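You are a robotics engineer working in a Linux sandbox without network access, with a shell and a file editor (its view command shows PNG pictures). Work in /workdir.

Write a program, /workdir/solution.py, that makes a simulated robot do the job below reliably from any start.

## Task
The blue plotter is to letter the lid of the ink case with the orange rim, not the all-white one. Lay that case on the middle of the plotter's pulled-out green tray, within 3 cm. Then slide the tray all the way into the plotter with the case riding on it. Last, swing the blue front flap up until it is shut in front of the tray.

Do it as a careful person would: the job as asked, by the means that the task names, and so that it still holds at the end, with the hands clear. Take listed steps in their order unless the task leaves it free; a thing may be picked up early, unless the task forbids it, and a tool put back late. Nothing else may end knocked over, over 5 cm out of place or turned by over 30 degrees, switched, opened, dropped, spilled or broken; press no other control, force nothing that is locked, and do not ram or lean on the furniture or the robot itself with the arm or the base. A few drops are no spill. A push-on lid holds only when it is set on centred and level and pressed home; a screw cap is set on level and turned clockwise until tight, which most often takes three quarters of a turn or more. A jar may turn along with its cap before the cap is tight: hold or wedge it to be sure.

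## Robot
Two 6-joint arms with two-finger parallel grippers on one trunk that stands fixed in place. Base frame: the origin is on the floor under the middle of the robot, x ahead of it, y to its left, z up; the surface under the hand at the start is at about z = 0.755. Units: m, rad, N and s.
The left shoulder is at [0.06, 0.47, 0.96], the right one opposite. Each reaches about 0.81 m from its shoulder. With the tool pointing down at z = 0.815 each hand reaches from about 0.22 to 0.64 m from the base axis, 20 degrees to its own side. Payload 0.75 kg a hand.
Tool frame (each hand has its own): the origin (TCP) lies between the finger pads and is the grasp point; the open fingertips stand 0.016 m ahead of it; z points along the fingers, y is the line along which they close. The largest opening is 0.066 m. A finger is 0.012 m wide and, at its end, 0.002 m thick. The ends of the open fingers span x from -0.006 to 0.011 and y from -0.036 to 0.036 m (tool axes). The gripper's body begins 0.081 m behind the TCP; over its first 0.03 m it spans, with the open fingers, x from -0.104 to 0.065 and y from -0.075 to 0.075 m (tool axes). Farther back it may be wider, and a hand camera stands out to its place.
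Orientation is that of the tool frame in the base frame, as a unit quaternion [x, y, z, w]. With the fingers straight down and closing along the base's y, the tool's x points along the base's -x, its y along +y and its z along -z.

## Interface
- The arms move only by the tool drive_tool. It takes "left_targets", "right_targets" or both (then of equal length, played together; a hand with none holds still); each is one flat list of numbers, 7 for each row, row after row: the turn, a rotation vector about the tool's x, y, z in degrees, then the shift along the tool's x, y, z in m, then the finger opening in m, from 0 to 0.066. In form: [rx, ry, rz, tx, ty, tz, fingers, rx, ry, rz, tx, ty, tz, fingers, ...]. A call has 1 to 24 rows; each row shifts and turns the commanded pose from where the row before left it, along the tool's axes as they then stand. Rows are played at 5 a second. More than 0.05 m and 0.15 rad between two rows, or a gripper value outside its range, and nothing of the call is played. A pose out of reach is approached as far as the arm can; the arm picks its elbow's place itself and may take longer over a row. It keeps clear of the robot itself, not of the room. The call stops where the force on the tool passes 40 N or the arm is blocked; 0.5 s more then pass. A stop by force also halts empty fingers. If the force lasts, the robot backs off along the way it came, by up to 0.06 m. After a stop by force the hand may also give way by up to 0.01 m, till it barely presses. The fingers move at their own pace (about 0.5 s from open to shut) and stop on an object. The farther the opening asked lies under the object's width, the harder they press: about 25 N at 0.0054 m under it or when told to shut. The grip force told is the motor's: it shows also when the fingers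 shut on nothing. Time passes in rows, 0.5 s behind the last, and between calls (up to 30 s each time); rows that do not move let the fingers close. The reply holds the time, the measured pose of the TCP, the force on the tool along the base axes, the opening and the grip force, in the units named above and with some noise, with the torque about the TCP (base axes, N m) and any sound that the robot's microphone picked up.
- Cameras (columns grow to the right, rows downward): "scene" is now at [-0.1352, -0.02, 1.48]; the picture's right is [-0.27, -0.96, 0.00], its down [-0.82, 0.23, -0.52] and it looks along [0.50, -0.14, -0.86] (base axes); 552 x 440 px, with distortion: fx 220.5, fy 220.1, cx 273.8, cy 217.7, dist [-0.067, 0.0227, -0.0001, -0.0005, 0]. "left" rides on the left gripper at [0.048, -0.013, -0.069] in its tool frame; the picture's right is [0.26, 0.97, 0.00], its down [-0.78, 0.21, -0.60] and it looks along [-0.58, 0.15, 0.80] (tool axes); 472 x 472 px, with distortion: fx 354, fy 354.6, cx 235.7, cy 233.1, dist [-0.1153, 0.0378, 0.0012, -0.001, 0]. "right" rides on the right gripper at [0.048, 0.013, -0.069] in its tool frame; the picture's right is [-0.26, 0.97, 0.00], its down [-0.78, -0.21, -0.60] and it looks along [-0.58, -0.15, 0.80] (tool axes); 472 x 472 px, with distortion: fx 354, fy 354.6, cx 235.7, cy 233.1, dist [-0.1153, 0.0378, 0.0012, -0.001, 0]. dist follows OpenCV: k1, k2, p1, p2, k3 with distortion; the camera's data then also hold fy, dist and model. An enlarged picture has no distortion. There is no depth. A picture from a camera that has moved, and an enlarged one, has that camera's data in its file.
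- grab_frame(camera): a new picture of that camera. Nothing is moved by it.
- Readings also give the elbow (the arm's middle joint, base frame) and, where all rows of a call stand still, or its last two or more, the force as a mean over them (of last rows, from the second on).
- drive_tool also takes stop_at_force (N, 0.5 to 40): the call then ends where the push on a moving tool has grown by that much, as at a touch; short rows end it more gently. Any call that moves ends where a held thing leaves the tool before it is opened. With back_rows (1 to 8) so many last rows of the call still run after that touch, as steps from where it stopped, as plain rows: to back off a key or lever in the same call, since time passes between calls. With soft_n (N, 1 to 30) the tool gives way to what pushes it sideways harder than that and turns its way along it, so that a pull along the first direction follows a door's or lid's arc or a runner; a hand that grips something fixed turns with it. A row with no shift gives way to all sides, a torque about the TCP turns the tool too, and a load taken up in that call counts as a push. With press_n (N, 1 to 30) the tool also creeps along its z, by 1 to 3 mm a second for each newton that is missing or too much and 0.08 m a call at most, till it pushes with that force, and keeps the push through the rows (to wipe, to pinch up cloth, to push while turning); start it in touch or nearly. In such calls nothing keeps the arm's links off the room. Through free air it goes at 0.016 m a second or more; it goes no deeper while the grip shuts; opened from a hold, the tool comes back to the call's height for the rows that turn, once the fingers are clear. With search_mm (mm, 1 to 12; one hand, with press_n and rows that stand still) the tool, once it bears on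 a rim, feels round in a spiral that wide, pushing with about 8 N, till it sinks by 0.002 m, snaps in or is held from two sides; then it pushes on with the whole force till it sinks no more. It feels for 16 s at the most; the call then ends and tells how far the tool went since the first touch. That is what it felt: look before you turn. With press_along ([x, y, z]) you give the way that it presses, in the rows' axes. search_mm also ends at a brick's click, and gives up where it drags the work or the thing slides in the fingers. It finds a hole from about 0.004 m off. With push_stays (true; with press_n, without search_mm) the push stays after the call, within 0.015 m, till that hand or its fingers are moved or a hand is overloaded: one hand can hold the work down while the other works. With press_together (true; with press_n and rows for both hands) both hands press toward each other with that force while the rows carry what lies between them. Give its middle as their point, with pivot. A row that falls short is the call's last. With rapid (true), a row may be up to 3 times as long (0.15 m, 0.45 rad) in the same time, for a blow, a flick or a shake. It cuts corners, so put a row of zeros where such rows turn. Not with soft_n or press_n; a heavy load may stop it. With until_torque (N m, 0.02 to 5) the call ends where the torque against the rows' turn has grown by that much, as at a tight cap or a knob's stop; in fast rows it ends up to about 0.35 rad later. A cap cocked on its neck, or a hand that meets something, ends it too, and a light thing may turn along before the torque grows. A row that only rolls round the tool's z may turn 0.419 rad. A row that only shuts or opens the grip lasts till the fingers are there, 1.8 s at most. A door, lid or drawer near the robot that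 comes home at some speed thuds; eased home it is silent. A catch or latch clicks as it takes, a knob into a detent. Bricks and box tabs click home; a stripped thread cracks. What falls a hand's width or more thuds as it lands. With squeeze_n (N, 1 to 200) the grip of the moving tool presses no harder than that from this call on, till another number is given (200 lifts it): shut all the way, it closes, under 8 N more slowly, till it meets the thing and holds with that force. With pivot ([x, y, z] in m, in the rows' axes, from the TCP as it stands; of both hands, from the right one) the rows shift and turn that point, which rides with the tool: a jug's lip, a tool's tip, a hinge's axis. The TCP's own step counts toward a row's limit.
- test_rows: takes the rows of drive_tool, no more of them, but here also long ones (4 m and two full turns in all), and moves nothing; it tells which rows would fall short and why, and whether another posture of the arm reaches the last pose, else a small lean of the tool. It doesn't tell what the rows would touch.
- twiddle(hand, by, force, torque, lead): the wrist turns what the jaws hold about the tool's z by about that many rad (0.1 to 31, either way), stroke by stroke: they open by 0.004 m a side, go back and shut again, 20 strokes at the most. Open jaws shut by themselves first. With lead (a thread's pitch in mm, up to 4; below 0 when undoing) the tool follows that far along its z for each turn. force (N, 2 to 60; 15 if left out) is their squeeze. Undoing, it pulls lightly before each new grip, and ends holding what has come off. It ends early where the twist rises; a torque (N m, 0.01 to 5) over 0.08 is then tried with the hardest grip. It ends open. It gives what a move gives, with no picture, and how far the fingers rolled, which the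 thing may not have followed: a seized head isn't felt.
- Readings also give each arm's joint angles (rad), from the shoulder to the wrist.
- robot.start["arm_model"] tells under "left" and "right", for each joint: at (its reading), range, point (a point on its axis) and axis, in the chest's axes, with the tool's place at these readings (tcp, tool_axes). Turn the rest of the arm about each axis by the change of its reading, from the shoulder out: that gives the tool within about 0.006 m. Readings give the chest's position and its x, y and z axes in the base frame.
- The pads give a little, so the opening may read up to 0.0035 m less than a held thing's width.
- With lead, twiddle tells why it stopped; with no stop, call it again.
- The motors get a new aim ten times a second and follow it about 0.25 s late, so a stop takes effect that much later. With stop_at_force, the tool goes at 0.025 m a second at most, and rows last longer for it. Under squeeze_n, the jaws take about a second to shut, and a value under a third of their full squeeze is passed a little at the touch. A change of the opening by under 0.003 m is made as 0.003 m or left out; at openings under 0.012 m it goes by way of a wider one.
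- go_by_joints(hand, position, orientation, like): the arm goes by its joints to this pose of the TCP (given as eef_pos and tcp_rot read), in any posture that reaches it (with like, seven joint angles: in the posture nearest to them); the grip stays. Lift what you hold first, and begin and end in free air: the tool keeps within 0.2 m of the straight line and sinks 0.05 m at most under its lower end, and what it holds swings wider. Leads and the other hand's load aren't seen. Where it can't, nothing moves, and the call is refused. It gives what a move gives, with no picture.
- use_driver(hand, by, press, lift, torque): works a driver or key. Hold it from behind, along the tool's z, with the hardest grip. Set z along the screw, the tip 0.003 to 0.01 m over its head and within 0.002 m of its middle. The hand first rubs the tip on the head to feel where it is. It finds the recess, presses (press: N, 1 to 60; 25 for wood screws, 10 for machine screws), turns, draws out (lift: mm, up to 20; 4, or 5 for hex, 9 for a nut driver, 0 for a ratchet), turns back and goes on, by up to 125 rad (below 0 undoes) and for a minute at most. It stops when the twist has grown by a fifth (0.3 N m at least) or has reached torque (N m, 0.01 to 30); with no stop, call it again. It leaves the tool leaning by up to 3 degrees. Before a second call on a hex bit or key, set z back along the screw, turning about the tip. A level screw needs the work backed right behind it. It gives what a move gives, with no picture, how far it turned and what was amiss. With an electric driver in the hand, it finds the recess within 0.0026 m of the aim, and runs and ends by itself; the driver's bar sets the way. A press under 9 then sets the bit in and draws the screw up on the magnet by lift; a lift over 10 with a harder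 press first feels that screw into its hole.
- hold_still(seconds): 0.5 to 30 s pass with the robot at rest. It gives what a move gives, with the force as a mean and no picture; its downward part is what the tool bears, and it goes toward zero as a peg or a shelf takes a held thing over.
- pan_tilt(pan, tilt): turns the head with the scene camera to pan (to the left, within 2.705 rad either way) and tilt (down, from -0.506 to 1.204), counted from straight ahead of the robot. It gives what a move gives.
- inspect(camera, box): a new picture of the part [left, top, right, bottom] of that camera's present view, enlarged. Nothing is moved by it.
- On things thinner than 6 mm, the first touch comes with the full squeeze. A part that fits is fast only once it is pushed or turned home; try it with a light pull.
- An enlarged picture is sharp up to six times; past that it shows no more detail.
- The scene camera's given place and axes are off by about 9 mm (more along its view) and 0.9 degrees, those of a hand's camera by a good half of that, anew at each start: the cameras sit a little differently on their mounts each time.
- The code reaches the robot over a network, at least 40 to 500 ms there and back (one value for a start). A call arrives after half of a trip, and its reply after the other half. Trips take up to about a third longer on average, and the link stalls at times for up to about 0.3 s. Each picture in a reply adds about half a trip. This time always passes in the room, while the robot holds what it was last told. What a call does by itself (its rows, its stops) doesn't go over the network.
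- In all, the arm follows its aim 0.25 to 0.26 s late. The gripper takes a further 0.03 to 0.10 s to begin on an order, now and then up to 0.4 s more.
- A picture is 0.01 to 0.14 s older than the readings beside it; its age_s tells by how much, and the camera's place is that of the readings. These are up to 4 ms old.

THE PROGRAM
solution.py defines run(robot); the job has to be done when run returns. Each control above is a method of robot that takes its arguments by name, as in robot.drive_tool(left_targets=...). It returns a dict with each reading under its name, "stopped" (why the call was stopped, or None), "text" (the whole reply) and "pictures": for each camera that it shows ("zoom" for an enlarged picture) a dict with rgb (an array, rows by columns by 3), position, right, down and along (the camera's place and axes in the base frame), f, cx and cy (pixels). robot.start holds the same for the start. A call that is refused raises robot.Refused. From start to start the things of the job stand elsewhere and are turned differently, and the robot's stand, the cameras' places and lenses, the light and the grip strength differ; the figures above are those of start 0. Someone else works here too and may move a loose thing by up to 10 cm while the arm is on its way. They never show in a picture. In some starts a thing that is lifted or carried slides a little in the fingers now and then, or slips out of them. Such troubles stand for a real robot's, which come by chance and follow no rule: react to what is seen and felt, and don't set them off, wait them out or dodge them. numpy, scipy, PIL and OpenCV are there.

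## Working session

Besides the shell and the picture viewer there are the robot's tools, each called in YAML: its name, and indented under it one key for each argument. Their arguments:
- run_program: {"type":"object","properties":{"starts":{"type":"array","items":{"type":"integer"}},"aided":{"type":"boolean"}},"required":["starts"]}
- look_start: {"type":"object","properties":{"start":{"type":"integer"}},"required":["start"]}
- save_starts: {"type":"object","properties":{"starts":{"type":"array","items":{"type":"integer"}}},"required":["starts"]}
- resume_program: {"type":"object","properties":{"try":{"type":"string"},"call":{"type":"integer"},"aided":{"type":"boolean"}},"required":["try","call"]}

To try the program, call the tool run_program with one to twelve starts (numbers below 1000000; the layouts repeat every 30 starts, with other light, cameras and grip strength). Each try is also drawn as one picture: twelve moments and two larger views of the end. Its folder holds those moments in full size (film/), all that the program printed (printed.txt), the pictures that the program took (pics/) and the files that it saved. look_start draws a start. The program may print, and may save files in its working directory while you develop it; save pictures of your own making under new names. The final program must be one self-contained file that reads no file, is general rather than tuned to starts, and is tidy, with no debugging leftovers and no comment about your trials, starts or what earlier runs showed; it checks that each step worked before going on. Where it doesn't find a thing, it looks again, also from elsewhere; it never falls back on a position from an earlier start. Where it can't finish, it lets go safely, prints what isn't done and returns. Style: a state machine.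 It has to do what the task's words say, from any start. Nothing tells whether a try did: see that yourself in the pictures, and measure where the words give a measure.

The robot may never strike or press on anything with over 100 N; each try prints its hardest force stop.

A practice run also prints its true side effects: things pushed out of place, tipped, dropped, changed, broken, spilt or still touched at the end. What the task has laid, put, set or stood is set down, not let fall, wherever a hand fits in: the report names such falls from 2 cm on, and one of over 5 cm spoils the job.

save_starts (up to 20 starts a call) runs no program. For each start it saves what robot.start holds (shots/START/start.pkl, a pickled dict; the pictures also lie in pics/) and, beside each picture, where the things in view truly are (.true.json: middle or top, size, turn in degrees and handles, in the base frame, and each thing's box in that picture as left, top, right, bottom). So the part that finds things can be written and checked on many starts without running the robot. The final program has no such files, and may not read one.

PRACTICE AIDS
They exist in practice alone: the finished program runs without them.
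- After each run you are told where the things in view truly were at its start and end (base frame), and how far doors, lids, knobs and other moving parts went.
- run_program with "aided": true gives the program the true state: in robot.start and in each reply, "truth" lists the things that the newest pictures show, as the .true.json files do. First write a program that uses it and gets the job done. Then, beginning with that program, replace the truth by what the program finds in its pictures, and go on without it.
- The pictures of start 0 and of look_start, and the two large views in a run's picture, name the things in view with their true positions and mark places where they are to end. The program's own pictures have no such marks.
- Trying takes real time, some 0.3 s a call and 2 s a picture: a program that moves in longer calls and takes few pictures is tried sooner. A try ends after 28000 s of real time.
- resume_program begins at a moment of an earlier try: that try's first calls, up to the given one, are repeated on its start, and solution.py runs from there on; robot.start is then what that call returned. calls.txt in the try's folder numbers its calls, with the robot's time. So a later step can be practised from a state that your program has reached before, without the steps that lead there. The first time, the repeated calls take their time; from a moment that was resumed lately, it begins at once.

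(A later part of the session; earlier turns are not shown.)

View /workdir/v/a.png

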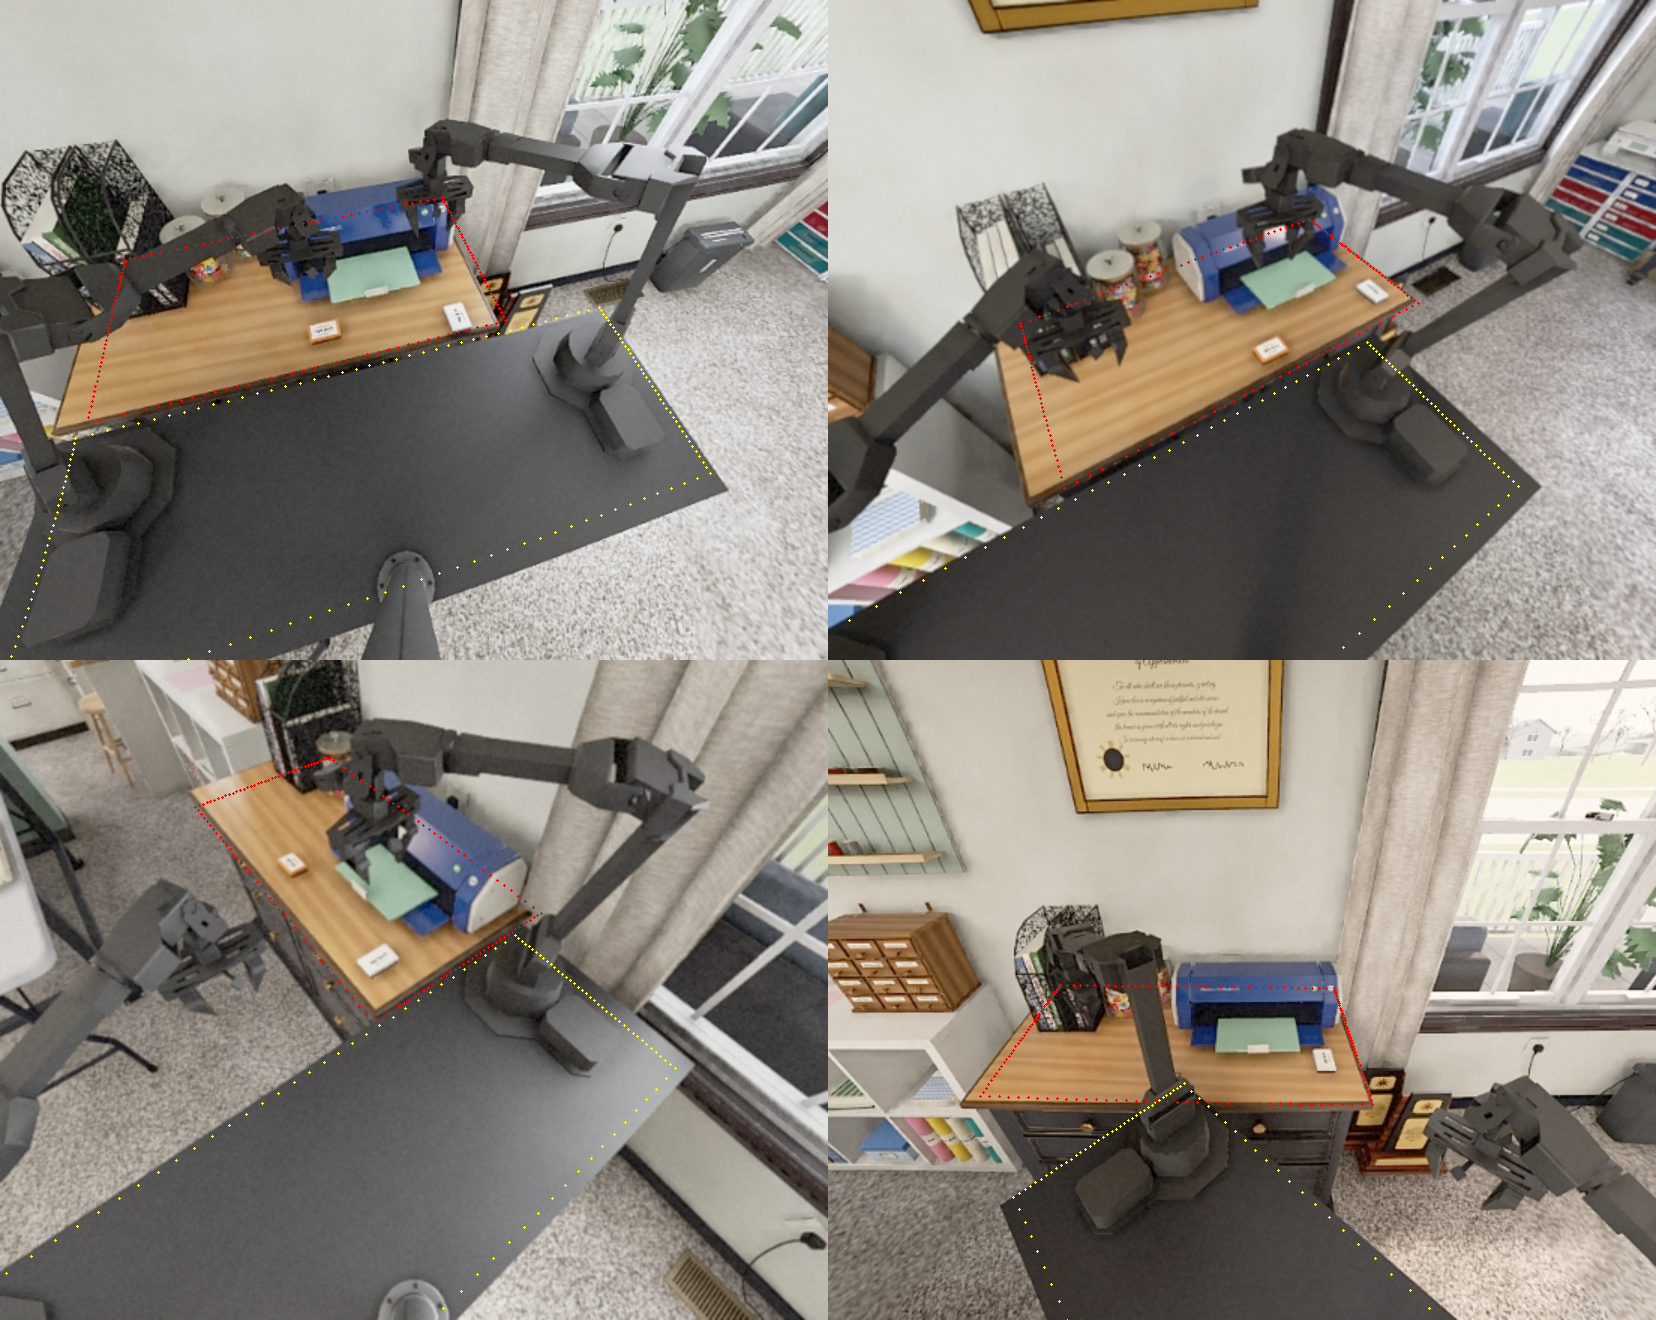

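```bash
cd /workdir
mkdir -p src && cat > src/a_head.py <<'E'
"""Lay the orange-rimmed ink case on the plotter's tray, slide the tray in, shut the flap.

Places are kept in the plotter's frame: its origin lies on the floor under the middle of the
pulled-out tray, x points into the plotter, y to the left of it and z up. Poses are 4 x 4
matrices, and most helpers also take stacks of them. A case's frame lies in the middle of its lid,
with x along its length.
"""
import enum
import itertools
from collections import Counter, namedtuple

import cv2
import numpy as np
from scipy.ndimage import map_coordinates
from scipy.optimize import least_squares, minimize
from scipy.spatial.transform import Rotation

DEG = np.pi / 180

# The plotter and the ink cases (m).
TABLE_Z = 0.755
TABLE_FRONT, TABLE_RIGHT, TABLE_LEFT = -0.24, -0.29, 0.76
TRAY_Z, TRAY_THICK = 0.787, 0.006
TRAY_HALF = np.array([0.0712, 0.120])
TRAY_TRAVEL = 0.135
HANDLE_X, HANDLE_Z = -0.076, 0.795
HINGE_X, HINGE_Z = 0.048, 0.771
FLAP_LENGTH, FLAP_HALF_WIDTH = 0.088, 0.197
CASE_SIZE = np.array([0.078, 0.052, 0.019])
LABEL_SIZE = np.array([0.0654, 0.041])

# The arms. The joint that never moves is left out of all joint vectors.
HANDS = ("left", "right")
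SIDE = {"left": 1, "right": -1}
UPPER_ARM, UPPER_BEND, FOREARM, HAND_LENGTH = np.hypot(0.3, 0.06), np.arctan2(0.06, 0.3), 0.3, 0.2
JOINT_LOW = np.array([-3.054, -1.815, 0.035, -3.054, -1.832, -3.054])
JOINT_HIGH = np.array([3.054, 1.221, 3.106, 3.054, 2.199, 3.054])
OPEN = 0.066
LOWER_TIP = np.array([0.009, 0.0, 0.015])
UPPER_TIP = np.array([-0.0015, 0.0, 0.015])


class Setback(Exception):
    """A step did not work; the state machine decides what to try next."""


# ---------------------------------------------------------------- poses

def shift(x, y, z):
    x, y, z = np.broadcast_arrays(x, y, z)
    out = np.tile(np.eye(4), x.shape + (1, 1))
    out[..., :3, 3] = np.stack([x, y, z], -1)
    return out


def turn(axis, angle):
    i, j = {"x": (1, 2), "y": (2, 0), "z": (0, 1)}[axis]
    out = np.tile(np.eye(4), np.shape(angle) + (1, 1))
    out[..., i, i] = out[..., j, j] = np.cos(angle)
    out[..., j, i] = np.sin(angle)
    out[..., i, j] = -np.sin(angle)
    return out


def make_pose(position, rotation):
    out = shift(*position)
    out[:3, :3] = rotation
    return out


def twist(vector):
    """The pose that shifts by vector[:3] and turns by the rotation vector vector[3:]."""
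    return make_pose(vector[:3], Rotation.from_rotvec(vector[3:]).as_matrix())


def step_between(start, end):
    """The shift and rotation vector that lead from start to end, in start's axes."""
    change = inverse(start) @ end
    return np.r_[place(change), Rotation.from_matrix(change[:3, :3]).as_rotvec()]


def inverse(pose):
    return np.linalg.inv(pose)


def place(pose):
    return pose[..., :3, 3]


def heading(pose):
    return np.arctan2(pose[..., 1, 0], pose[..., 0, 0])


def slope(pose):
    """The angle between the pose's z and the vertical."""
    return np.arccos(np.clip(pose[..., 2, 2], -1, 1))


def levelled(pose, height):
    return shift(pose[0, 3], pose[1, 3], height) @ turn("z", heading(pose))


def transform(pose, points):
    return np.asarray(points) @ np.swapaxes(pose[..., :3, :3], -1, -2) + place(pose)[..., None, :]


def leaning(bearing, tilt):
    """The tool's turn with the fingers tilted from straight down toward the bearing."""
    return turn("z", bearing) @ turn("y", np.pi - tilt)


def straight_line(start, end, count):
    """count poses from just after start up to end."""
    step = step_between(start, end)
    return np.array([start @ twist(step * k / count) for k in range(1, count + 1)])


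def combinations(*choices):
    """Every combination of the choices, as one array for each of them."""
    return np.array(list(itertools.product(*choices)), float).T


def wrap(angle):
    return (angle + np.pi) % (2 * np.pi) - np.pi


# ---------------------------------------------------------------- kinematics

def shoulder(hand):
    return np.array([0.06, 0.47 * SIDE[hand], 0.96])


def link_poses(hand, joints):
    """The elbow's, the wrist's and the tool's pose in the base frame."""
    waist, lift, bend, roll, pitch, spin = np.moveaxis(joints, -1, 0)
    sign = -SIDE[hand]
    elbow = (shift(*shoulder(hand)) @ turn("z", sign * waist) @ turn("y", lift + UPPER_BEND)
             @ shift(0, 0, UPPER_ARM))
    wrist = elbow @ turn("y", bend - UPPER_BEND) @ shift(0, 0, FOREARM)
    tool = (wrist @ turn("z", sign * roll) @ turn("y", pitch) @ turn("z", sign * spin)
            @ shift(0, 0, HAND_LENGTH))
    return elbow, wrist, tool


def solve_joints(hand, tool):
    """Joints with the elbow up and the wrist bent forward; a pose too far gives a straight arm."""
    reach = place(tool) - HAND_LENGTH * tool[..., :3, 2] - shoulder(hand)
    cosine = ((reach ** 2).sum(-1) - UPPER_ARM ** 2 - FOREARM ** 2) / (2 * UPPER_ARM * FOREARM)
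    bend = np.arccos(np.clip(cosine, -1, 1))
    waist = np.arctan2(reach[..., 1], reach[..., 0])
    lift = (np.arctan2(np.hypot(reach[..., 0], reach[..., 1]), reach[..., 2])
            - np.arctan2(FOREARM * np.sin(bend), UPPER_ARM + FOREARM * np.cos(bend)))
    rest = turn("y", -lift - bend) @ turn("z", -waist) @ tool
    roll = np.arctan2(rest[..., 1, 2], rest[..., 0, 2])
    spin = np.arctan2(rest[..., 2, 1], -rest[..., 2, 0])
    sign = -SIDE[hand]
    return np.stack([sign * waist, lift - UPPER_BEND, bend + UPPER_BEND,
                     sign * roll, slope(rest), sign * spin], -1)


def posture_margins(joints):
    """Room to the joints' ends, a straight arm and a straight wrist: 0 is none, 1 is ample."""
    to_ends = np.minimum(joints - JOINT_LOW, JOINT_HIGH - joints).min(-1)
    return np.stack([(to_ends - 0.08) / 0.25,
                     (joints[..., 2] - UPPER_BEND - 0.25) / 0.35,
                     (joints[..., 4] - 0.22) / 0.3], -1)


def arm_spheres(hand, joints):
    """Centres (base frame) and radii of spheres that cover the arm from shoulder to gripper."""
    elbow, wrist, tool = link_poses(hand, joints)
    upper = transform(elbow, [[0, 0, -d] for d in (0.24, 0.18, 0.12, 0.06, 0.0)])
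    fore = transform(wrist, [[0, 0, -d] for d in (0.24, 0.18, 0.12, 0.06, 0.0)])
    hand_part = transform(tool, [[0, 0, -0.16], [0, 0, -0.12]])
    radii = np.array([0.03, 0.03, 0.035, 0.06, 0.055, 0.045, 0.04, 0.04, 0.04, 0.045, 0.045, 0.04])
    return np.concatenate([upper, fore, hand_part], -2), radii


def gripper_spheres(opening):
    """Centres (tool frame) and radii for the gripper; the radii allow for errors of the pose."""
    rows = [(x, y, -0.081, 0.008) for x in (-0.03, 0.03) for y in (-0.075, -0.04, 0, 0.04, 0.075)]
    rows += [(x, y, z, 0.008) for y in (-0.024, 0, 0.024)
             for x, z in ((0.065, -0.078), (0.065, -0.105), (-0.06, -0.085), (-0.104, -0.095),
                          (-0.115, -0.125))]
    for side in (-1, 1):
        for z, thick, xs in ((0.0, 0.009, (-0.006, 0.011)), (-0.02, 0.018, (-0.012, 0.016)),
                             (-0.05, 0.032, (-0.022, 0.022))):
            rows += [(x, side * (opening / 2 + thick), z, 0.0) for x in xs]
    rows = np.array(rows)
    return rows[:, :3], rows[:, 3]


def fingertips(opening):
    return np.array([tip + [0, side * (opening / 2 + 0.002), 0]
                     for tip in (LOWER_TIP, UPPER_TIP) for side in (-1, 1)])


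# ---------------------------------------------------------------- the surroundings

def box_distance(points, low, high):
    outside = np.maximum(np.subtract(low, points), np.subtract(points, high))
    return np.linalg.norm(np.maximum(outside, 0), axis=-1) + np.minimum(outside.max(-1), 0)


class Room:
    """Where the plotter stands, and what the arms have to keep off."""

    # The wall, and the credenza's back part on either side of the plotter, where things stand.
    KEEP_OUT = (((0.29, -2.0, 0.0), (2.0, 2.0, 3.0)),
                ((0.08, 0.26, 0.0), (0.3, 0.9, 0.96)),
                ((0.04, 0.50, 0.0), (0.3, 0.9, 1.10)),
                ((0.16, -0.8, 0.0), (0.3, -0.27, 3.0)))
    PLATFORM = ((-0.26, -0.6, 0.0), (0.17, 0.6, 0.835))

    def __init__(self, plotter):
        self.plotter = plotter
        self.tray_out = True
        self.white_case = None
        self.arms = {}

    def plotter_distance(self, points):
        body = box_distance(points, (0.05, -0.26, 0.0), (0.23, 0.26, 0.923))
        bevel = (points[..., 2] - 0.867 - (points[..., 0] - 0.05)) / np.sqrt(2)
        return np.maximum(body, bevel)

    def things_distance(self, points):
        """The distance to what stands on or by the credenza."""
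        boxes = list(self.KEEP_OUT)
        if self.tray_out:
            boxes += [((HINGE_X - FLAP_LENGTH, -FLAP_HALF_WIDTH, 0), (0.05, FLAP_HALF_WIDTH, 0.778)),
                      ((*-TRAY_HALF, 0), (*TRAY_HALF, TRAY_Z)),
                      ((HANDLE_X - 0.006, -0.035, 0), (HANDLE_X + 0.012, 0.035, 0.805))]
        distances = [self.plotter_distance(points)] + [box_distance(points, *box) for box in boxes]
        if self.white_case is not None:
            half = CASE_SIZE / 2 + 0.005
            distances.append(box_distance(transform(inverse(self.white_case), points),
                                          (-half[0], -half[1], -1), (half[0], half[1], 0)))
        return np.min(distances, 0)

    def robot_distance(self, points, hand):
        """The distance of points (base frame) to the platform, the arm's foot and the other arm."""
        foot = np.maximum(np.linalg.norm(points[..., :2] - shoulder(hand)[:2], axis=-1) - 0.085,
                          points[..., 2] - 0.98)
        distance = np.minimum(box_distance(points, *self.PLATFORM), foot)
        for name, other in self.arms.items():
            if name != hand:
                for centre, radius in zip(*other.outline()):
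                    gap = np.linalg.norm(points - centre, axis=-1) - radius - 0.02
                    distance = np.minimum(distance, gap)
        return distance

    def clearance(self, hand, joints, tool, opening):
        """The least gap between the arm with its gripper (fingertips apart) and anything else."""
        links, link_radii = arm_spheres(hand, joints)
        grip, grip_radii = gripper_spheres(opening)
        points = np.concatenate([transform(inverse(self.plotter), links), transform(tool, grip)], -2)
        radii = np.r_[link_radii, grip_radii]
        gaps = self.things_distance(points) - radii
        solid = radii > 0
        gaps[..., solid] = np.minimum(gaps[..., solid], points[..., solid, 2] - TABLE_Z - radii[solid])
        free_end = transform(self.plotter, points[..., 3:, :])
        return np.minimum(gaps.min(-1), (self.robot_distance(free_end, hand) - radii[3:]).min(-1))
E
cat > src/b_arm.py <<'E'


# ---------------------------------------------------------------- one arm

class Arm:
    """Moves one arm. It allows for the joints' friction and for the error of its readings."""

    def __init__(self, robot, hand, room):
        self.robot, self.hand, self.room = robot, hand, room
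        self.take_readings(robot.start)
        self.command, self.command_joints = self.reading, self.joints
        self.grip = OPEN
        self.mount = inverse(self.reading) @ View(robot.start["pictures"][hand]).pose
        self.mount_error = np.zeros(3)
        self.mount_quality = 0.0
        self.place_error = np.zeros(3)
        self.turn_error = np.eye(4)
        # How far each joint trails its command when it rises and when it falls.
        self.trail = {1: np.array([0.004, 0.010, 0.008, 0.006, 0.006, 0.005]),
                      -1: np.array([-0.004, -0.028, -0.004, -0.006, -0.008, -0.005])}

    def take_readings(self, reply):
        rotation = Rotation.from_quat(reply[self.hand + "_tcp_rot"]).as_matrix()
        self.reading = make_pose(reply[self.hand + "_eef_pos"], rotation)
        self.joints = np.delete(reply[self.hand + "_joint angles"], 2)
        self.opening = reply[self.hand + "_opening"]
        self.force = np.array(reply[self.hand + "_contact_force"])

    # Readings and true poses.

    def true_pose(self, reading):
        return shift(*self.place_error) @ inverse(self.room.plotter) @ reading @ self.turn_error

    @property
    def tool(self):
        return self.true_pose(self.reading)

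    def correct(self, tool):
        """Takes tool as the true pose that goes with the present reading."""
        read = inverse(self.room.plotter) @ self.reading
        self.place_error = place(tool) - place(read)
        self.turn_error = make_pose((0, 0, 0), read[:3, :3].T @ tool[:3, :3])

    def joints_for(self, tool):
        reading = self.room.plotter @ shift(*-self.place_error) @ tool @ inverse(self.turn_error)
        return solve_joints(self.hand, reading)

    def tool_at(self, joints):
        return self.true_pose(link_poses(self.hand, joints)[2])

    def outline(self, joints=None):
        """A few spheres (base frame) that cover the whole arm."""
        joints = self.joints if joints is None else joints
        centres, radii = arm_spheres(self.hand, joints)
        gripper = transform(link_poses(self.hand, joints)[2],
                            [[0, 0.04, -0.07], [0, -0.04, -0.07], [-0.075, 0, -0.11], [0, 0, -0.025]])
        return np.concatenate([centres, gripper], -2), np.r_[radii, 0.05, 0.05, 0.045, 0.05]

    # Planning.

    def strain(self, tool, opening=OPEN):
        """What each pose costs: 0 if it is easy, more near a limit, infinite if it can't be taken."""
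        joints = self.joints_for(tool)
        margins = posture_margins(joints)
        gap = np.full(margins.shape[:-1], -1.0)
        usable = margins.min(-1) > 0
        if usable.any():
            gap[usable] = self.room.clearance(self.hand, joints[usable], tool[usable], opening)
        margins = np.concatenate([margins, gap[..., None] / 0.02], -1)
        cost = (np.maximum(1 - margins, 0) ** 2).sum(-1)
        return np.where(margins.min(-1) > 0, cost, np.inf)

    def path_strain(self, tools, opening=OPEN):
        """The cost of the worst pose on each path; infinite if the joints would jump on it."""
        jump = np.abs(np.diff(self.joints_for(tools), axis=-2)).max((-1, -2))
        return np.where(jump < 1.0, self.strain(tools, opening).max(-1), np.inf)

    def route(self, goal):
        """Joints on a way to the goal joints that is clear, over raised points if need be."""
        def raised(joints, height):
            reading = link_poses(self.hand, joints)[2]
            back = self.room.plotter[:3, 0] * -0.25 * height
            lifted = solve_joints(self.hand, shift(back[0], back[1], height) @ reading)
            lifted[2] = max(lifted[2], UPPER_BEND + 0.3)
            if np.abs(lifted - joints).max() > 1.2 or lifted[4] < 0.2:
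                lifted[3:] = joints[3:]
            return lifted

        def gaps(joints):
            tool = self.tool_at(joints)
            tips = transform(tool, fingertips(self.grip))
            tip_gap = np.minimum(self.room.things_distance(tips), tips[..., 2] - TABLE_Z - 0.025)
            return np.minimum(self.room.clearance(self.hand, joints, tool, self.grip), tip_gap.min(-1))

        start_gap, goal_gap = gaps(np.array([self.joints, goal]))
        best_gap, best = -np.inf, None
        for heights in sorted(itertools.product((0, 0.05, 0.12, 0.22), repeat=2), key=sum):
            corners = [self.joints, raised(self.joints, heights[0]) if heights[0] else self.joints,
                       raised(goal, heights[1]) if heights[1] else goal, goal]
            path = np.concatenate([self.joint_line(a, b) for a, b in zip(corners, corners[1:])
                                   if a is not b])
            points = place(self.tool_at(path))
            from_start = np.linalg.norm(points - place(self.tool), axis=-1)
            to_goal = np.linalg.norm(points - points[-1], axis=-1)
            wanted = np.minimum(np.minimum(start_gap + 0.15 * from_start, goal_gap + 0.15 * to_goal),
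                                0.03) - 0.004
            spare = (gaps(path) - wanted).min()
            if spare >= 0:
                return path
            if spare > best_gap:
                best_gap, best = spare, path
        if best_gap < -0.02:
            raise Setback("the %s arm has no clear way" % self.hand)
        return best

    def joint_line(self, start, end):
        fine = np.linspace(start, end, 13)
        travel = np.linalg.norm(np.diff(place(link_poses(self.hand, fine)[2]), axis=0), axis=1).sum()
        count = int(np.ceil(max(travel / 0.028, np.abs(end - start).max() / 0.11, 1)))
        return np.linspace(start, end, count + 1)[1:]

    # Moving.

    def play(self, commands, **options):
        """Plays the commanded poses as rows. Returns why the arm was stopped, or None."""
        rows, poses, last = [], [], self.command
        for goal in commands:
            step = step_between(last, goal)
            count = int(np.ceil(max(np.linalg.norm(step[:3]) / 0.045, np.linalg.norm(step[3:]) / 0.14, 1)))
            for pose in straight_line(last, goal, count):
                step = step_between(last, pose)
                rows.append([*np.degrees(step[3:]), *step[:3], self.grip])
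                poses.append(pose)
                last = pose
        for part in np.array_split(np.arange(len(rows)), -(-len(rows) // 24)):
            targets = [float(value) for index in part for value in rows[index]]
            reply = self.robot.drive_tool(**{self.hand + "_targets": targets}, **options)
            self.take_readings(reply)
            if reply["stopped"]:
                self.command, self.command_joints = self.reading, self.joints
                return reply["stopped"]
            self.command = poses[part[-1]]
        return None

    def follow(self, path, free=True, **options):
        """Goes through the joint vectors, leading each joint by as much as it will trail."""
        lead = self.command_joints - self.joints
        extreme, way, commands = self.joints.copy(), np.zeros(6), []
        for joints in path:
            moved = np.abs(joints - extreme) > 0.002
            way = np.where(moved, np.sign(joints - extreme), way)
            extreme = np.where(moved, joints, extreme)
            commands.append(joints + np.select([way > 0, way < 0], [self.trail[1], self.trail[-1]], lead))
        commands = np.clip(commands, JOINT_LOW + 0.01, JOINT_HIGH - 0.01)
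        commands[:, 2] = np.maximum(commands[:, 2], UPPER_BEND + 0.12)
        stopped = self.play(link_poses(self.hand, commands)[2], **options)
        if stopped:
            return stopped
        self.command_joints = commands[-1]
        if free:
            seen = np.clip(self.command_joints - self.joints, -0.06, 0.06)
            for sign, trail in self.trail.items():
                trail[way == sign] += 0.6 * (seen - trail)[way == sign]
        return None

    def go(self, path):
        """Follows a path through free air."""
        stopped = self.follow(path)
        if stopped:
            raise Setback("the %s arm was stopped: %s" % (self.hand, stopped))
        if np.linalg.norm(place(self.tool_at(path[-1]) - self.tool)) > 0.035:
            raise Setback("the %s arm fell short of its goal" % self.hand)

    def line_to(self, tool, step=0.015):
        change = step_between(self.tool, tool)
        count = int(np.ceil(max(np.linalg.norm(change[:3]) / step, np.linalg.norm(change[3:]) / 0.08, 1)))
        return self.checked(straight_line(self.tool, tool, count))

    def checked(self, tools):
        """The joints for a row of poses that begins at the present one."""
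        path = self.joints_for(tools)
        if np.abs(np.diff(np.vstack([self.joints, path]), axis=0)).max() > 0.8:
            raise Setback("the %s arm can't follow that line" % self.hand)
        return path

    def travel(self, tool):
        self.go(self.route(self.joints_for(tool)))

    def move(self, tool, step=0.015):
        self.go(self.line_to(tool, step))

    def settle(self, tool, within=0.002):
        """Moves in a straight line and then trims the rest of the error away."""
        for _ in range(4):
            if np.linalg.norm(place(tool - self.tool)) <= within:
                return
            self.move(tool)

    def set_grip(self, opening):
        self.grip = opening
        self.play([self.command] * 3)

    # Looking.

    @property
    def camera(self):
        """The hand camera's true pose in the tool frame."""
        return shift(*self.mount_error) @ self.mount

    def look(self):
        """A picture from the hand, placed in the plotter's frame. Open fingers fix its mount."""
        view = View(self.robot.grab_frame(camera=self.hand)["pictures"][self.hand])
        self.reading = view.pose @ inverse(self.mount)
        if self.opening > OPEN - 0.002:
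            error, quality = locate_camera(view, self.mount, self.opening)
            if quality > self.mount_quality:
                self.mount_error, self.mount_quality = error, quality
        view.pose = self.tool @ self.camera
        return view
E
cat > src/c_vision.py <<'E'


# ---------------------------------------------------------------- pictures

class View:
    """A picture with its camera's lens and pose."""

    def __init__(self, picture, frame=np.eye(4)):
        self.rgb = np.asarray(picture["rgb"], np.float32)
        self.size = np.array(self.rgb.shape[1::-1])
        self.focal = np.array([picture["f"], picture.get("fy", picture["f"])], float)
        self.centre = np.array([picture["cx"], picture["cy"]], float)
        self.dist = np.array(picture.get("dist", np.zeros(5)), float)
        axes = np.array([picture["right"], picture["down"], picture["along"]], float).T
        self.pose = frame @ make_pose(picture["position"], Rotation.from_matrix(axes).as_matrix())

    def pixels(self, local):
        """The pixels of points given in the camera's own frame."""
        depth = np.maximum(local[..., 2], 1e-3)
        x, y = np.clip(local[..., 0] / depth, -3, 3), np.clip(local[..., 1] / depth, -3, 3)
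        k1, k2, p1, p2, k3 = self.dist
        r2 = x * x + y * y
        scale = 1 + r2 * (k1 + r2 * (k2 + r2 * k3))
        bent = np.stack([x * scale + 2 * p1 * x * y + p2 * (r2 + 2 * x * x),
                         y * scale + 2 * p2 * x * y + p1 * (r2 + 2 * y * y)], -1)
        return bent * self.focal + self.centre

    def project(self, points):
        return self.pixels(transform(inverse(self.pose), points))

    def rays(self, pixels):
        """Undistorted image coordinates (x / z, y / z) of pixels."""
        flat = ((np.asarray(pixels, float) - self.centre) / self.focal).reshape(-1, 1, 2)
        return cv2.undistortPoints(flat, np.eye(3), self.dist)[:, 0]

    def on_plane(self, pixels, height):
        rays = self.rays(pixels)
        ways = np.c_[rays, np.ones(len(rays))] @ self.pose[:3, :3].T
        return place(self.pose) + ways * ((height - self.pose[2, 3]) / np.minimum(ways[:, 2:], -1e-3))

    def shows(self, pixels, border=0):
        return ((pixels >= border) & (pixels <= self.size - 1 - border)).all(-1)


def sample(image, pixels):
    if image.ndim == 3:
        return np.stack([sample(image[..., k], pixels) for k in range(3)], -1)
    return map_coordinates(image, [pixels[..., 1], pixels[..., 0]], order=1, mode="nearest")


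def blur(image, sigma):
    return cv2.GaussianBlur(image, (0, 0), sigma)


def colour_masks(view):
    """Which pixels have the tray's green, the plotter's blue and the colour of wood."""
    red, green, blue = np.moveaxis(blur(view.rgb, 0.8), -1, 0)
    greenness = (green - np.maximum(red, blue)) / (green + 20)
    clear = (greenness > 0.06) & (green > 60)
    level = max(0.5 * np.percentile(greenness[clear], 70), 0.04) if clear.any() else 1
    return ((greenness > level) & (green > 45),
            (blue > 1.25 * red + 8) & (blue > 1.1 * green + 5),
            (red > 1.12 * green) & (green > 1.2 * blue) & (red > 60))


def outlines(mask, least_area):
    found = cv2.findContours(mask.astype(np.uint8), cv2.RETR_CCOMP, cv2.CHAIN_APPROX_NONE)
    if not found[0]:
        return []
    return [outline[:, 0] for outline, links in zip(found[0], found[1][0])
            if links[3] < 0 and cv2.contourArea(outline) >= least_area]


def box_corners(half_x, half_y, heights):
    return np.array([[x * half_x, y * half_y, z] for z in heights
                     for x, y in ((-1, -1), (1, -1), (1, 1), (-1, 1))])


# ---------------------------------------------------------------- seeing the fingers

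def finger_outline(side, opening):
    """The edge of a finger as its camera sees it: along one flank, round the tip and back."""
    points = np.array([LOWER_TIP + [0.0054, 0.0143, -0.03], LOWER_TIP, UPPER_TIP,
                       UPPER_TIP + [-0.0123, 0.003, -0.04]])
    points[:, 1] = side * (points[:, 1] + opening / 2)
    return points


def locate_camera(view, mount, opening):
    """How far the camera sits from its stated place, by the dark fingers; and how clear that is."""
    points, normals = [], []
    for side in (-1, 1):
        edge = finger_outline(side, opening)
        seen = view.pixels(transform(inverse(mount), edge))
        for k, shares in enumerate((np.linspace(0.45, 0.97, 10), np.linspace(0.1, 0.9, 6),
                                    np.linspace(0.03, 0.7, 10))):
            way = (seen[k + 1] - seen[k]) / np.linalg.norm(seen[k + 1] - seen[k])
            points += [edge[k] + share * (edge[k + 1] - edge[k]) for share in shares]
            normals += [side * np.array([-way[1], way[0]])] * len(shares)
    points, normals = np.array(points), np.array(normals)
    light = np.clip(view.rgb.max(-1), 30, 140) / 110

    def contrast(error, image, width):
        seen = view.pixels(transform(inverse(mount), points - error[..., None, :]))
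        return sample(image, seen + width * normals) - sample(image, seen - width * normals)

    grid = combinations(*[np.arange(-0.016, 0.0161, 0.002)] * 3).T
    error = grid[contrast(grid, blur(light, 4), 6).mean(-1).argmax()]
    for sigma in (3, 1.2):
        image = blur(light, sigma)
        simplex = error + np.vstack([np.zeros(3), 0.001 * np.eye(3)])
        error = minimize(lambda trial: -contrast(trial, image, 1.5 * sigma).mean(), error,
                         method="Nelder-Mead",
                         options={"initial_simplex": simplex, "xatol": 5e-5, "fatol": 1e-4}).x
    return error, contrast(error, image, 2).reshape(2, -1).mean(1).min()


def finger_mask(view, camera, opening):
    mask = np.zeros(view.rgb.shape[:2], np.uint8)
    for side in (-1, 1):
        edge = finger_outline(side, opening)
        seen = view.pixels(transform(inverse(camera), [edge[1] + 0.4 * (edge[0] - edge[1]), edge[1],
                                                       edge[2], edge[2] + 0.4 * (edge[3] - edge[2])]))
        seen[0] += 12 * (seen[0] - seen[1])
        seen[3] += 12 * (seen[3] - seen[2])
        cv2.fillConvexPoly(mask, cv2.convexHull(seen.astype(np.int32)), 1)
    return cv2.dilate(mask, np.ones((15, 15), np.uint8)) > 0


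# ---------------------------------------------------------------- seeing the plotter

def spot_plotter(view):
    """The plotter's rough pose in the base frame, by its pattern of colours; None if not seen."""
    masks = colour_masks(view)
    colours = np.select(masks, [1, 2, 3], 0)
    parts = ((1, 2.0, np.linspace(-0.06, 0.06, 5), np.linspace(-0.108, 0.108, 8), [TRAY_Z]),
             (2, 1.0, (-0.025, 0.0, 0.025), (-0.18, -0.145, 0.145, 0.18), [0.777]),
             (2, 1.0, [0.065], np.linspace(-0.23, 0.23, 12), [0.882]),
             (2, 1.0, [0.13], np.linspace(-0.23, 0.23, 12), [0.923]),
             (3, 1.0, (-0.12, -0.19), np.linspace(-0.23, 0.23, 8), [TABLE_Z]))
    model = np.vstack([combinations(xs, ys, zs, [colour], [weight]).T
                       for colour, weight, xs, ys, zs in parts])

    def best_near(centre, reach, spin, steps):
        x, y, yaw = combinations(*[c + np.linspace(-r, r, n) for c, r, n
                                   in zip(centre, (reach, reach, spin), steps)])
        pixels = view.project(transform(shift(x, y, 0) @ turn("z", yaw), model[:, :3]))
        index = np.clip(np.round(pixels).astype(int), 0, view.size - 1)
        seen = np.where(view.shows(pixels), colours[index[..., 1], index[..., 0]], 0)
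        match = seen == model[:, 3]
        score = np.where(match, 1, np.where(seen == 0, -0.1, -1)) @ model[:, 4] / model[:, 4].sum()
        enough = [match[:, model[:, 3] == colour].mean(1) > 0.12 for colour in (1, 2)]
        score = np.where(enough[0] & enough[1], score, -1)
        k = score.argmax()
        return score[k], (x[k], y[k], yaw[k])

    found = []
    for outline in sorted(outlines(masks[0], 25), key=len)[-10:]:
        middle = view.on_plane(outline.mean(0), TRAY_Z)[0]
        if np.hypot(*middle[:2]) < 1.4:
            _, rough = best_near((*middle[:2], 0), 0.1, np.pi, (9, 9, 49))
            found.append(best_near(rough, 0.025, 10 * DEG, (9, 9, 11)))
    if not found or max(found)[0] < 0.22:
        return None
    x, y, yaw = max(found)[1]
    return shift(x, y, 0) @ turn("z", yaw)


def fit_tray(view, pivot, spread, hidden=None):
    """The move of the camera about pivot that lays the pulled-out tray on its green patch.

    spread is the likely size of the three shifts and the three turns. Gives None if the patch
    does not have the tray's outline.
    """
    corners = box_corners(*TRAY_HALF, (TRAY_Z, TRAY_Z - TRAY_THICK))
    tray_area = cv2.contourArea(cv2.convexHull(view.project(corners).astype(np.float32)))
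    patches = [outline for outline in outlines(colour_masks(view)[0], max(0.02 * tray_area, 30))
               if np.abs(view.on_plane(outline.mean(0), TRAY_Z)[0, :2]).max() < 0.25]
    if not patches:
        return None
    pixels = np.vstack(patches)
    pixels = pixels[view.shows(pixels, 3)]
    if hidden is not None:
        pixels = pixels[~hidden[pixels[:, 1], pixels[:, 0]]]
    if len(pixels) < 80:
        return None
    rays = view.rays(pixels[::max(len(pixels) // 300, 1)])

    def correction(x):
        return shift(*pivot) @ twist(x * spread) @ shift(*-pivot)

    def misses(x):
        local = transform(inverse(correction(x) @ view.pose), corners)
        flat = local[:, :2] / np.maximum(local[:, 2:], 0.01)
        hull = flat[cv2.convexHull(flat.astype(np.float32), returnPoints=False)[:, 0]]
        edges = np.roll(hull, -1, 0) - hull
        normals = edges[:, ::-1] * (1, -1) / np.linalg.norm(edges, axis=1)[:, None]
        return ((rays[:, None] - hull) * normals).sum(-1).max(1) * view.focal[0] + 0.8

    def residuals(x, width):
        miss = misses(x) / width
        return np.r_[np.sign(miss) * np.sqrt(np.log1p(miss ** 2)) * 0.5, x]

    x = np.zeros(6)
    for width in (25, 8, 3, 1):
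        x = least_squares(residuals, x, args=(width,), max_nfev=30).x
    miss = misses(x)
    on_edge = rays[np.abs(miss) < 2.5] * view.focal[0]
    if len(on_edge) < 0.5 * len(rays) or (miss > 5).mean() > 0.1 or np.abs(x).max() > 4:
        return None
    if cv2.contourArea(cv2.convexHull(on_edge.astype(np.float32))) < 0.4 * tray_area:
        return None
    return correction(x)


# ---------------------------------------------------------------- seeing the cases

def sharpen_quad(view, quad):
    """The corners of a pale patch, from straight lines fitted to its sides."""
    lines = []
    for start, end in zip(quad, np.roll(quad, -1, 0)):
        length = np.linalg.norm(end - start)
        normal = (end - start)[::-1] * (1, -1) / length
        normal *= np.sign(normal @ (start - quad.mean(0)))
        depths = np.linspace(-1, 1, 25) * np.clip(0.1 * normal @ (start - quad.mean(0)), 2.5, 5)
        points = start + np.linspace(0.12, 0.88, 20)[:, None] * (end - start)
        profile = sample(view.rgb[..., 2], points[:, None] + depths[:, None] * normal)
        middle = (profile.max(1) + profile.min(1))[:, None] / 2
        inside = np.clip(0.5 + (profile - middle) / (0.3 * np.ptp(profile, axis=1)[:, None] + 1), 0, 1)
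        edge = points + (depths[0] + (inside.sum(1) - 0.5) * (depths[1] - depths[0]))[:, None] * normal
        rays = view.rays(edge) * view.focal[0]
        dx, dy, x, y = cv2.fitLine(rays.astype(np.float32), cv2.DIST_L1, 0, 0.001, 0.001).ravel()
        lines.append([dy, -dx, (dx * y - dy * x) / view.focal[0]])
    corners = np.cross(np.roll(lines, 1, 0), lines)
    if np.abs(corners[:, 2]).min() < 0.1:
        return None
    return view.pixels(corners / corners[:, 2:])


def pale_quads(view):
    """The corners of all pale four-sided patches that lie wholly in the picture."""
    blue = blur(view.rgb[..., 2], 0.7)
    for level in range(60, 250, 18):
        for outline in outlines(blue > level, 120):
            hull = cv2.convexHull(outline)
            if not view.shows(outline, 1).all() or cv2.contourArea(outline) < 0.75 * cv2.contourArea(hull):
                continue
            for share in (0.015, 0.03, 0.05):
                quad = cv2.approxPolyDP(hull, share * cv2.arcLength(hull, True), True)
                if len(quad) == 4 and cv2.contourArea(quad) > 0.8 * cv2.contourArea(hull):
                    quad = sharpen_quad(view, quad[:, 0].astype(float))
                    if quad is not None:
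                        yield quad
                    break


def fit_rectangle(view, quad, size, expected, spread):
    """The pose of a rectangle with these corners, and by how many pixels it misses them.

    expected(pose) gives the pose's height and slopes as departures from what is likely, and
    spread says how large those may be.
    """
    rays = view.rays(quad)
    if cv2.contourArea(rays.astype(np.float32), oriented=True) > 0:
        rays = rays[::-1]
    corners = box_corners(*size / 2, [0.0])
    fits = []
    for first in (0, 1):
        seen = np.roll(rays, first, 0)
        _, turns, shifts, _ = cv2.solvePnPGeneric(corners, seen, np.eye(3), None, flags=cv2.SOLVEPNP_IPPE)
        for rotation, position in zip(turns, shifts):
            start = view.pose @ twist(np.r_[position.ravel(), rotation.ravel()])
            if not np.isfinite(start).all() or slope(start) > 70 * DEG:
                continue

            def residuals(x):
                pose = start @ twist(x)
                local = transform(inverse(view.pose) @ pose, corners)
                miss = (local[:, :2] / local[:, 2:] - seen).ravel() * view.focal[0]
                return np.r_[miss / 0.7, expected(pose) / spread]

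            fit = least_squares(residuals, np.zeros(6), x_scale=[0.003] * 3 + [0.05] * 3, max_nfev=20)
            fits.append((np.linalg.norm(fit.fun), start @ twist(fit.x)))
    return min(fits, key=lambda fit: fit[0]) if fits else (np.inf, None)


def rim_colour(view, case):
    """The colour round a label as shares of the label's own white."""
    def ring(half_x, half_y):
        corners = box_corners(half_x, half_y, [0.0])
        points = np.linspace(corners, np.roll(corners, -1, 0), 12)[2:-2]
        return sample(view.rgb, view.project(transform(case, points)))

    white = np.percentile(ring(*LABEL_SIZE / 2 - 0.004).reshape(-1, 3), 70, axis=0)
    return np.median(ring(*(LABEL_SIZE + CASE_SIZE[:2]) / 4), axis=0) / np.maximum(white, 1), white
E
cat > build.sh <<'E'
#!/bin/bash
cd /workdir
cat src/a_head.py src/c_vision.py src/b_arm.py $(ls src/d_plan.py src/e_job.py 2>/dev/null) > prog.py
if [ -n "$1" ]; then cat prog.py src/$1.py > solution.py; else cp prog.py solution.py; fi
python3 -m py_compile solution.py
E
chmod +x build.sh; ./build.sh; cat > util.py <<'E'
import json,pickle,numpy as np
from prog import *
np.set_printoptions(precision=3,suppress=True,linewidth=220)
def truth(s):
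    T=[t for c in('scene','left','right') for t in json.load(open(f'/workdir/shots/{s%30}/pics/000_{c}.true.json'))['things']]
    mat=[t for t in T if t['name']=='pen plotter mat'][0]
    P=shift(*mat['top'][:2],0)@turn('z',(mat['yaw']+90)*DEG)
    cs=[inverse(P)@shift(*t['centre'][:2],0.774)@turn('z',t['yaw']*DEG) for t in T if 'ink' in t['name']]
    o=[c for c in cs if c[1,3]>0]; w=[c for c in cs if c[1,3]<0]
    return P,o[0],(w[0] if w else None)
def start(s): return pickle.load(open(f'/workdir/shots/{s}/start.pkl','rb'))
E
python3 - <<'E'
from util import *
import time
for s in range(30):
    P,o,w=truth(s); t=time.time(); Q=spot_plotter(View(start(s)['pictures']['scene']))
    e=step_between(P,Q) if Q is not None else None
    print(s,None if e is None else (np.round(e[:2]*1000),round(e[5]/DEG)),'%.1fs'%(time.time()-t),'case',o[:2,3],round(heading(o)/DEG),end=' | ' if s%2==0 else '\n')
E
```

```text
0 (array([-8.,  8.]), -2) 0.2s case [-0.141  0.152] 90 | 1 (array([-1.,  0.]), 0) 0.1s case [-0.188  0.298] 178
2 (array([60., 17.]), -6) 0.1s case [-0.12   0.185] -180 | 3 (array([ 25., -15.]), 0) 0.1s case [-0.178  0.186] 88
4 (array([ 13., -19.]), 6) 0.1s case [-0.188  0.224] -1 | 5 (array([ -1., -16.]), 0) 0.1s case [-0.187  0.216] 180
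6 (array([18.,  9.]), -2) 0.1s case [-0.17   0.226] 178 | 7 (array([19.,  1.]), 2) 0.1s case [-0.126  0.199] -90
8 (array([33., 10.]), -4) 0.1s case [-0.12   0.156] 180 | 9 (array([8., 8.]), -2) 0.1s case [-0.203  0.241] 1
10 (array([3., 6.]), 0) 0.2s case [-0.192  0.173] 89 | 11 (array([ -2., -15.]), -2) 0.1s case [-0.158  0.156] 92
12 (array([ 9., -0.]), -2) 0.1s case [-0.105  0.204] 2 | 13 (array([-13.,  -4.]), 0) 0.2s case [-0.18   0.238] 178
14 (array([-2.,  9.]), 2) 0.1s case [-0.088  0.215] 180 | 15 (array([ 5., -2.]), -2) 0.1s case [-0.125  0.228] 2
16 (array([ 4., 18.]), 0) 0.1s case [-0.08   0.185] 179 | 17 (array([16., 20.]), 0) 0.1s case [-0.147  0.215] 91
18 (array([18., 10.]), 4) 0.1s case [-0.208  0.17 ] 91 | 19 (array([-2., -0.]), 2) 0.1s case [-0.205  0.215] 180
20 (array([10., -6.]), -4) 0.1s case [-0.12  0.17] 180 | 21 (array([12., 11.]), 2) 0.1s case [-0.092  0.215] -180
22 (array([ 4., 11.]), -2) 0.1s case [-0.167  0.202] -89 | 23 (array([-13., -35.]), -2) 0.1s case [-0.108  0.16 ] -89
24 (array([36., 21.]), -2) 0.1s case [-0.12   0.195] 180 | 25 (array([24., 10.]), 0) 0.1s case [-0.147  0.22 ] 92
26 (array([21., 17.]), -4) 0.1s case [-0.127  0.19 ] 92 | 27 (array([22.,  2.]), 0) 0.1s case [-0.158  0.247] 1
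28 (array([-33.,   1.]), -2) 0.1s case [-0.12  0.16] 180 | 29 (array([-3., 18.]), -1) 0.1s case [-0.12  0.16] 180
```

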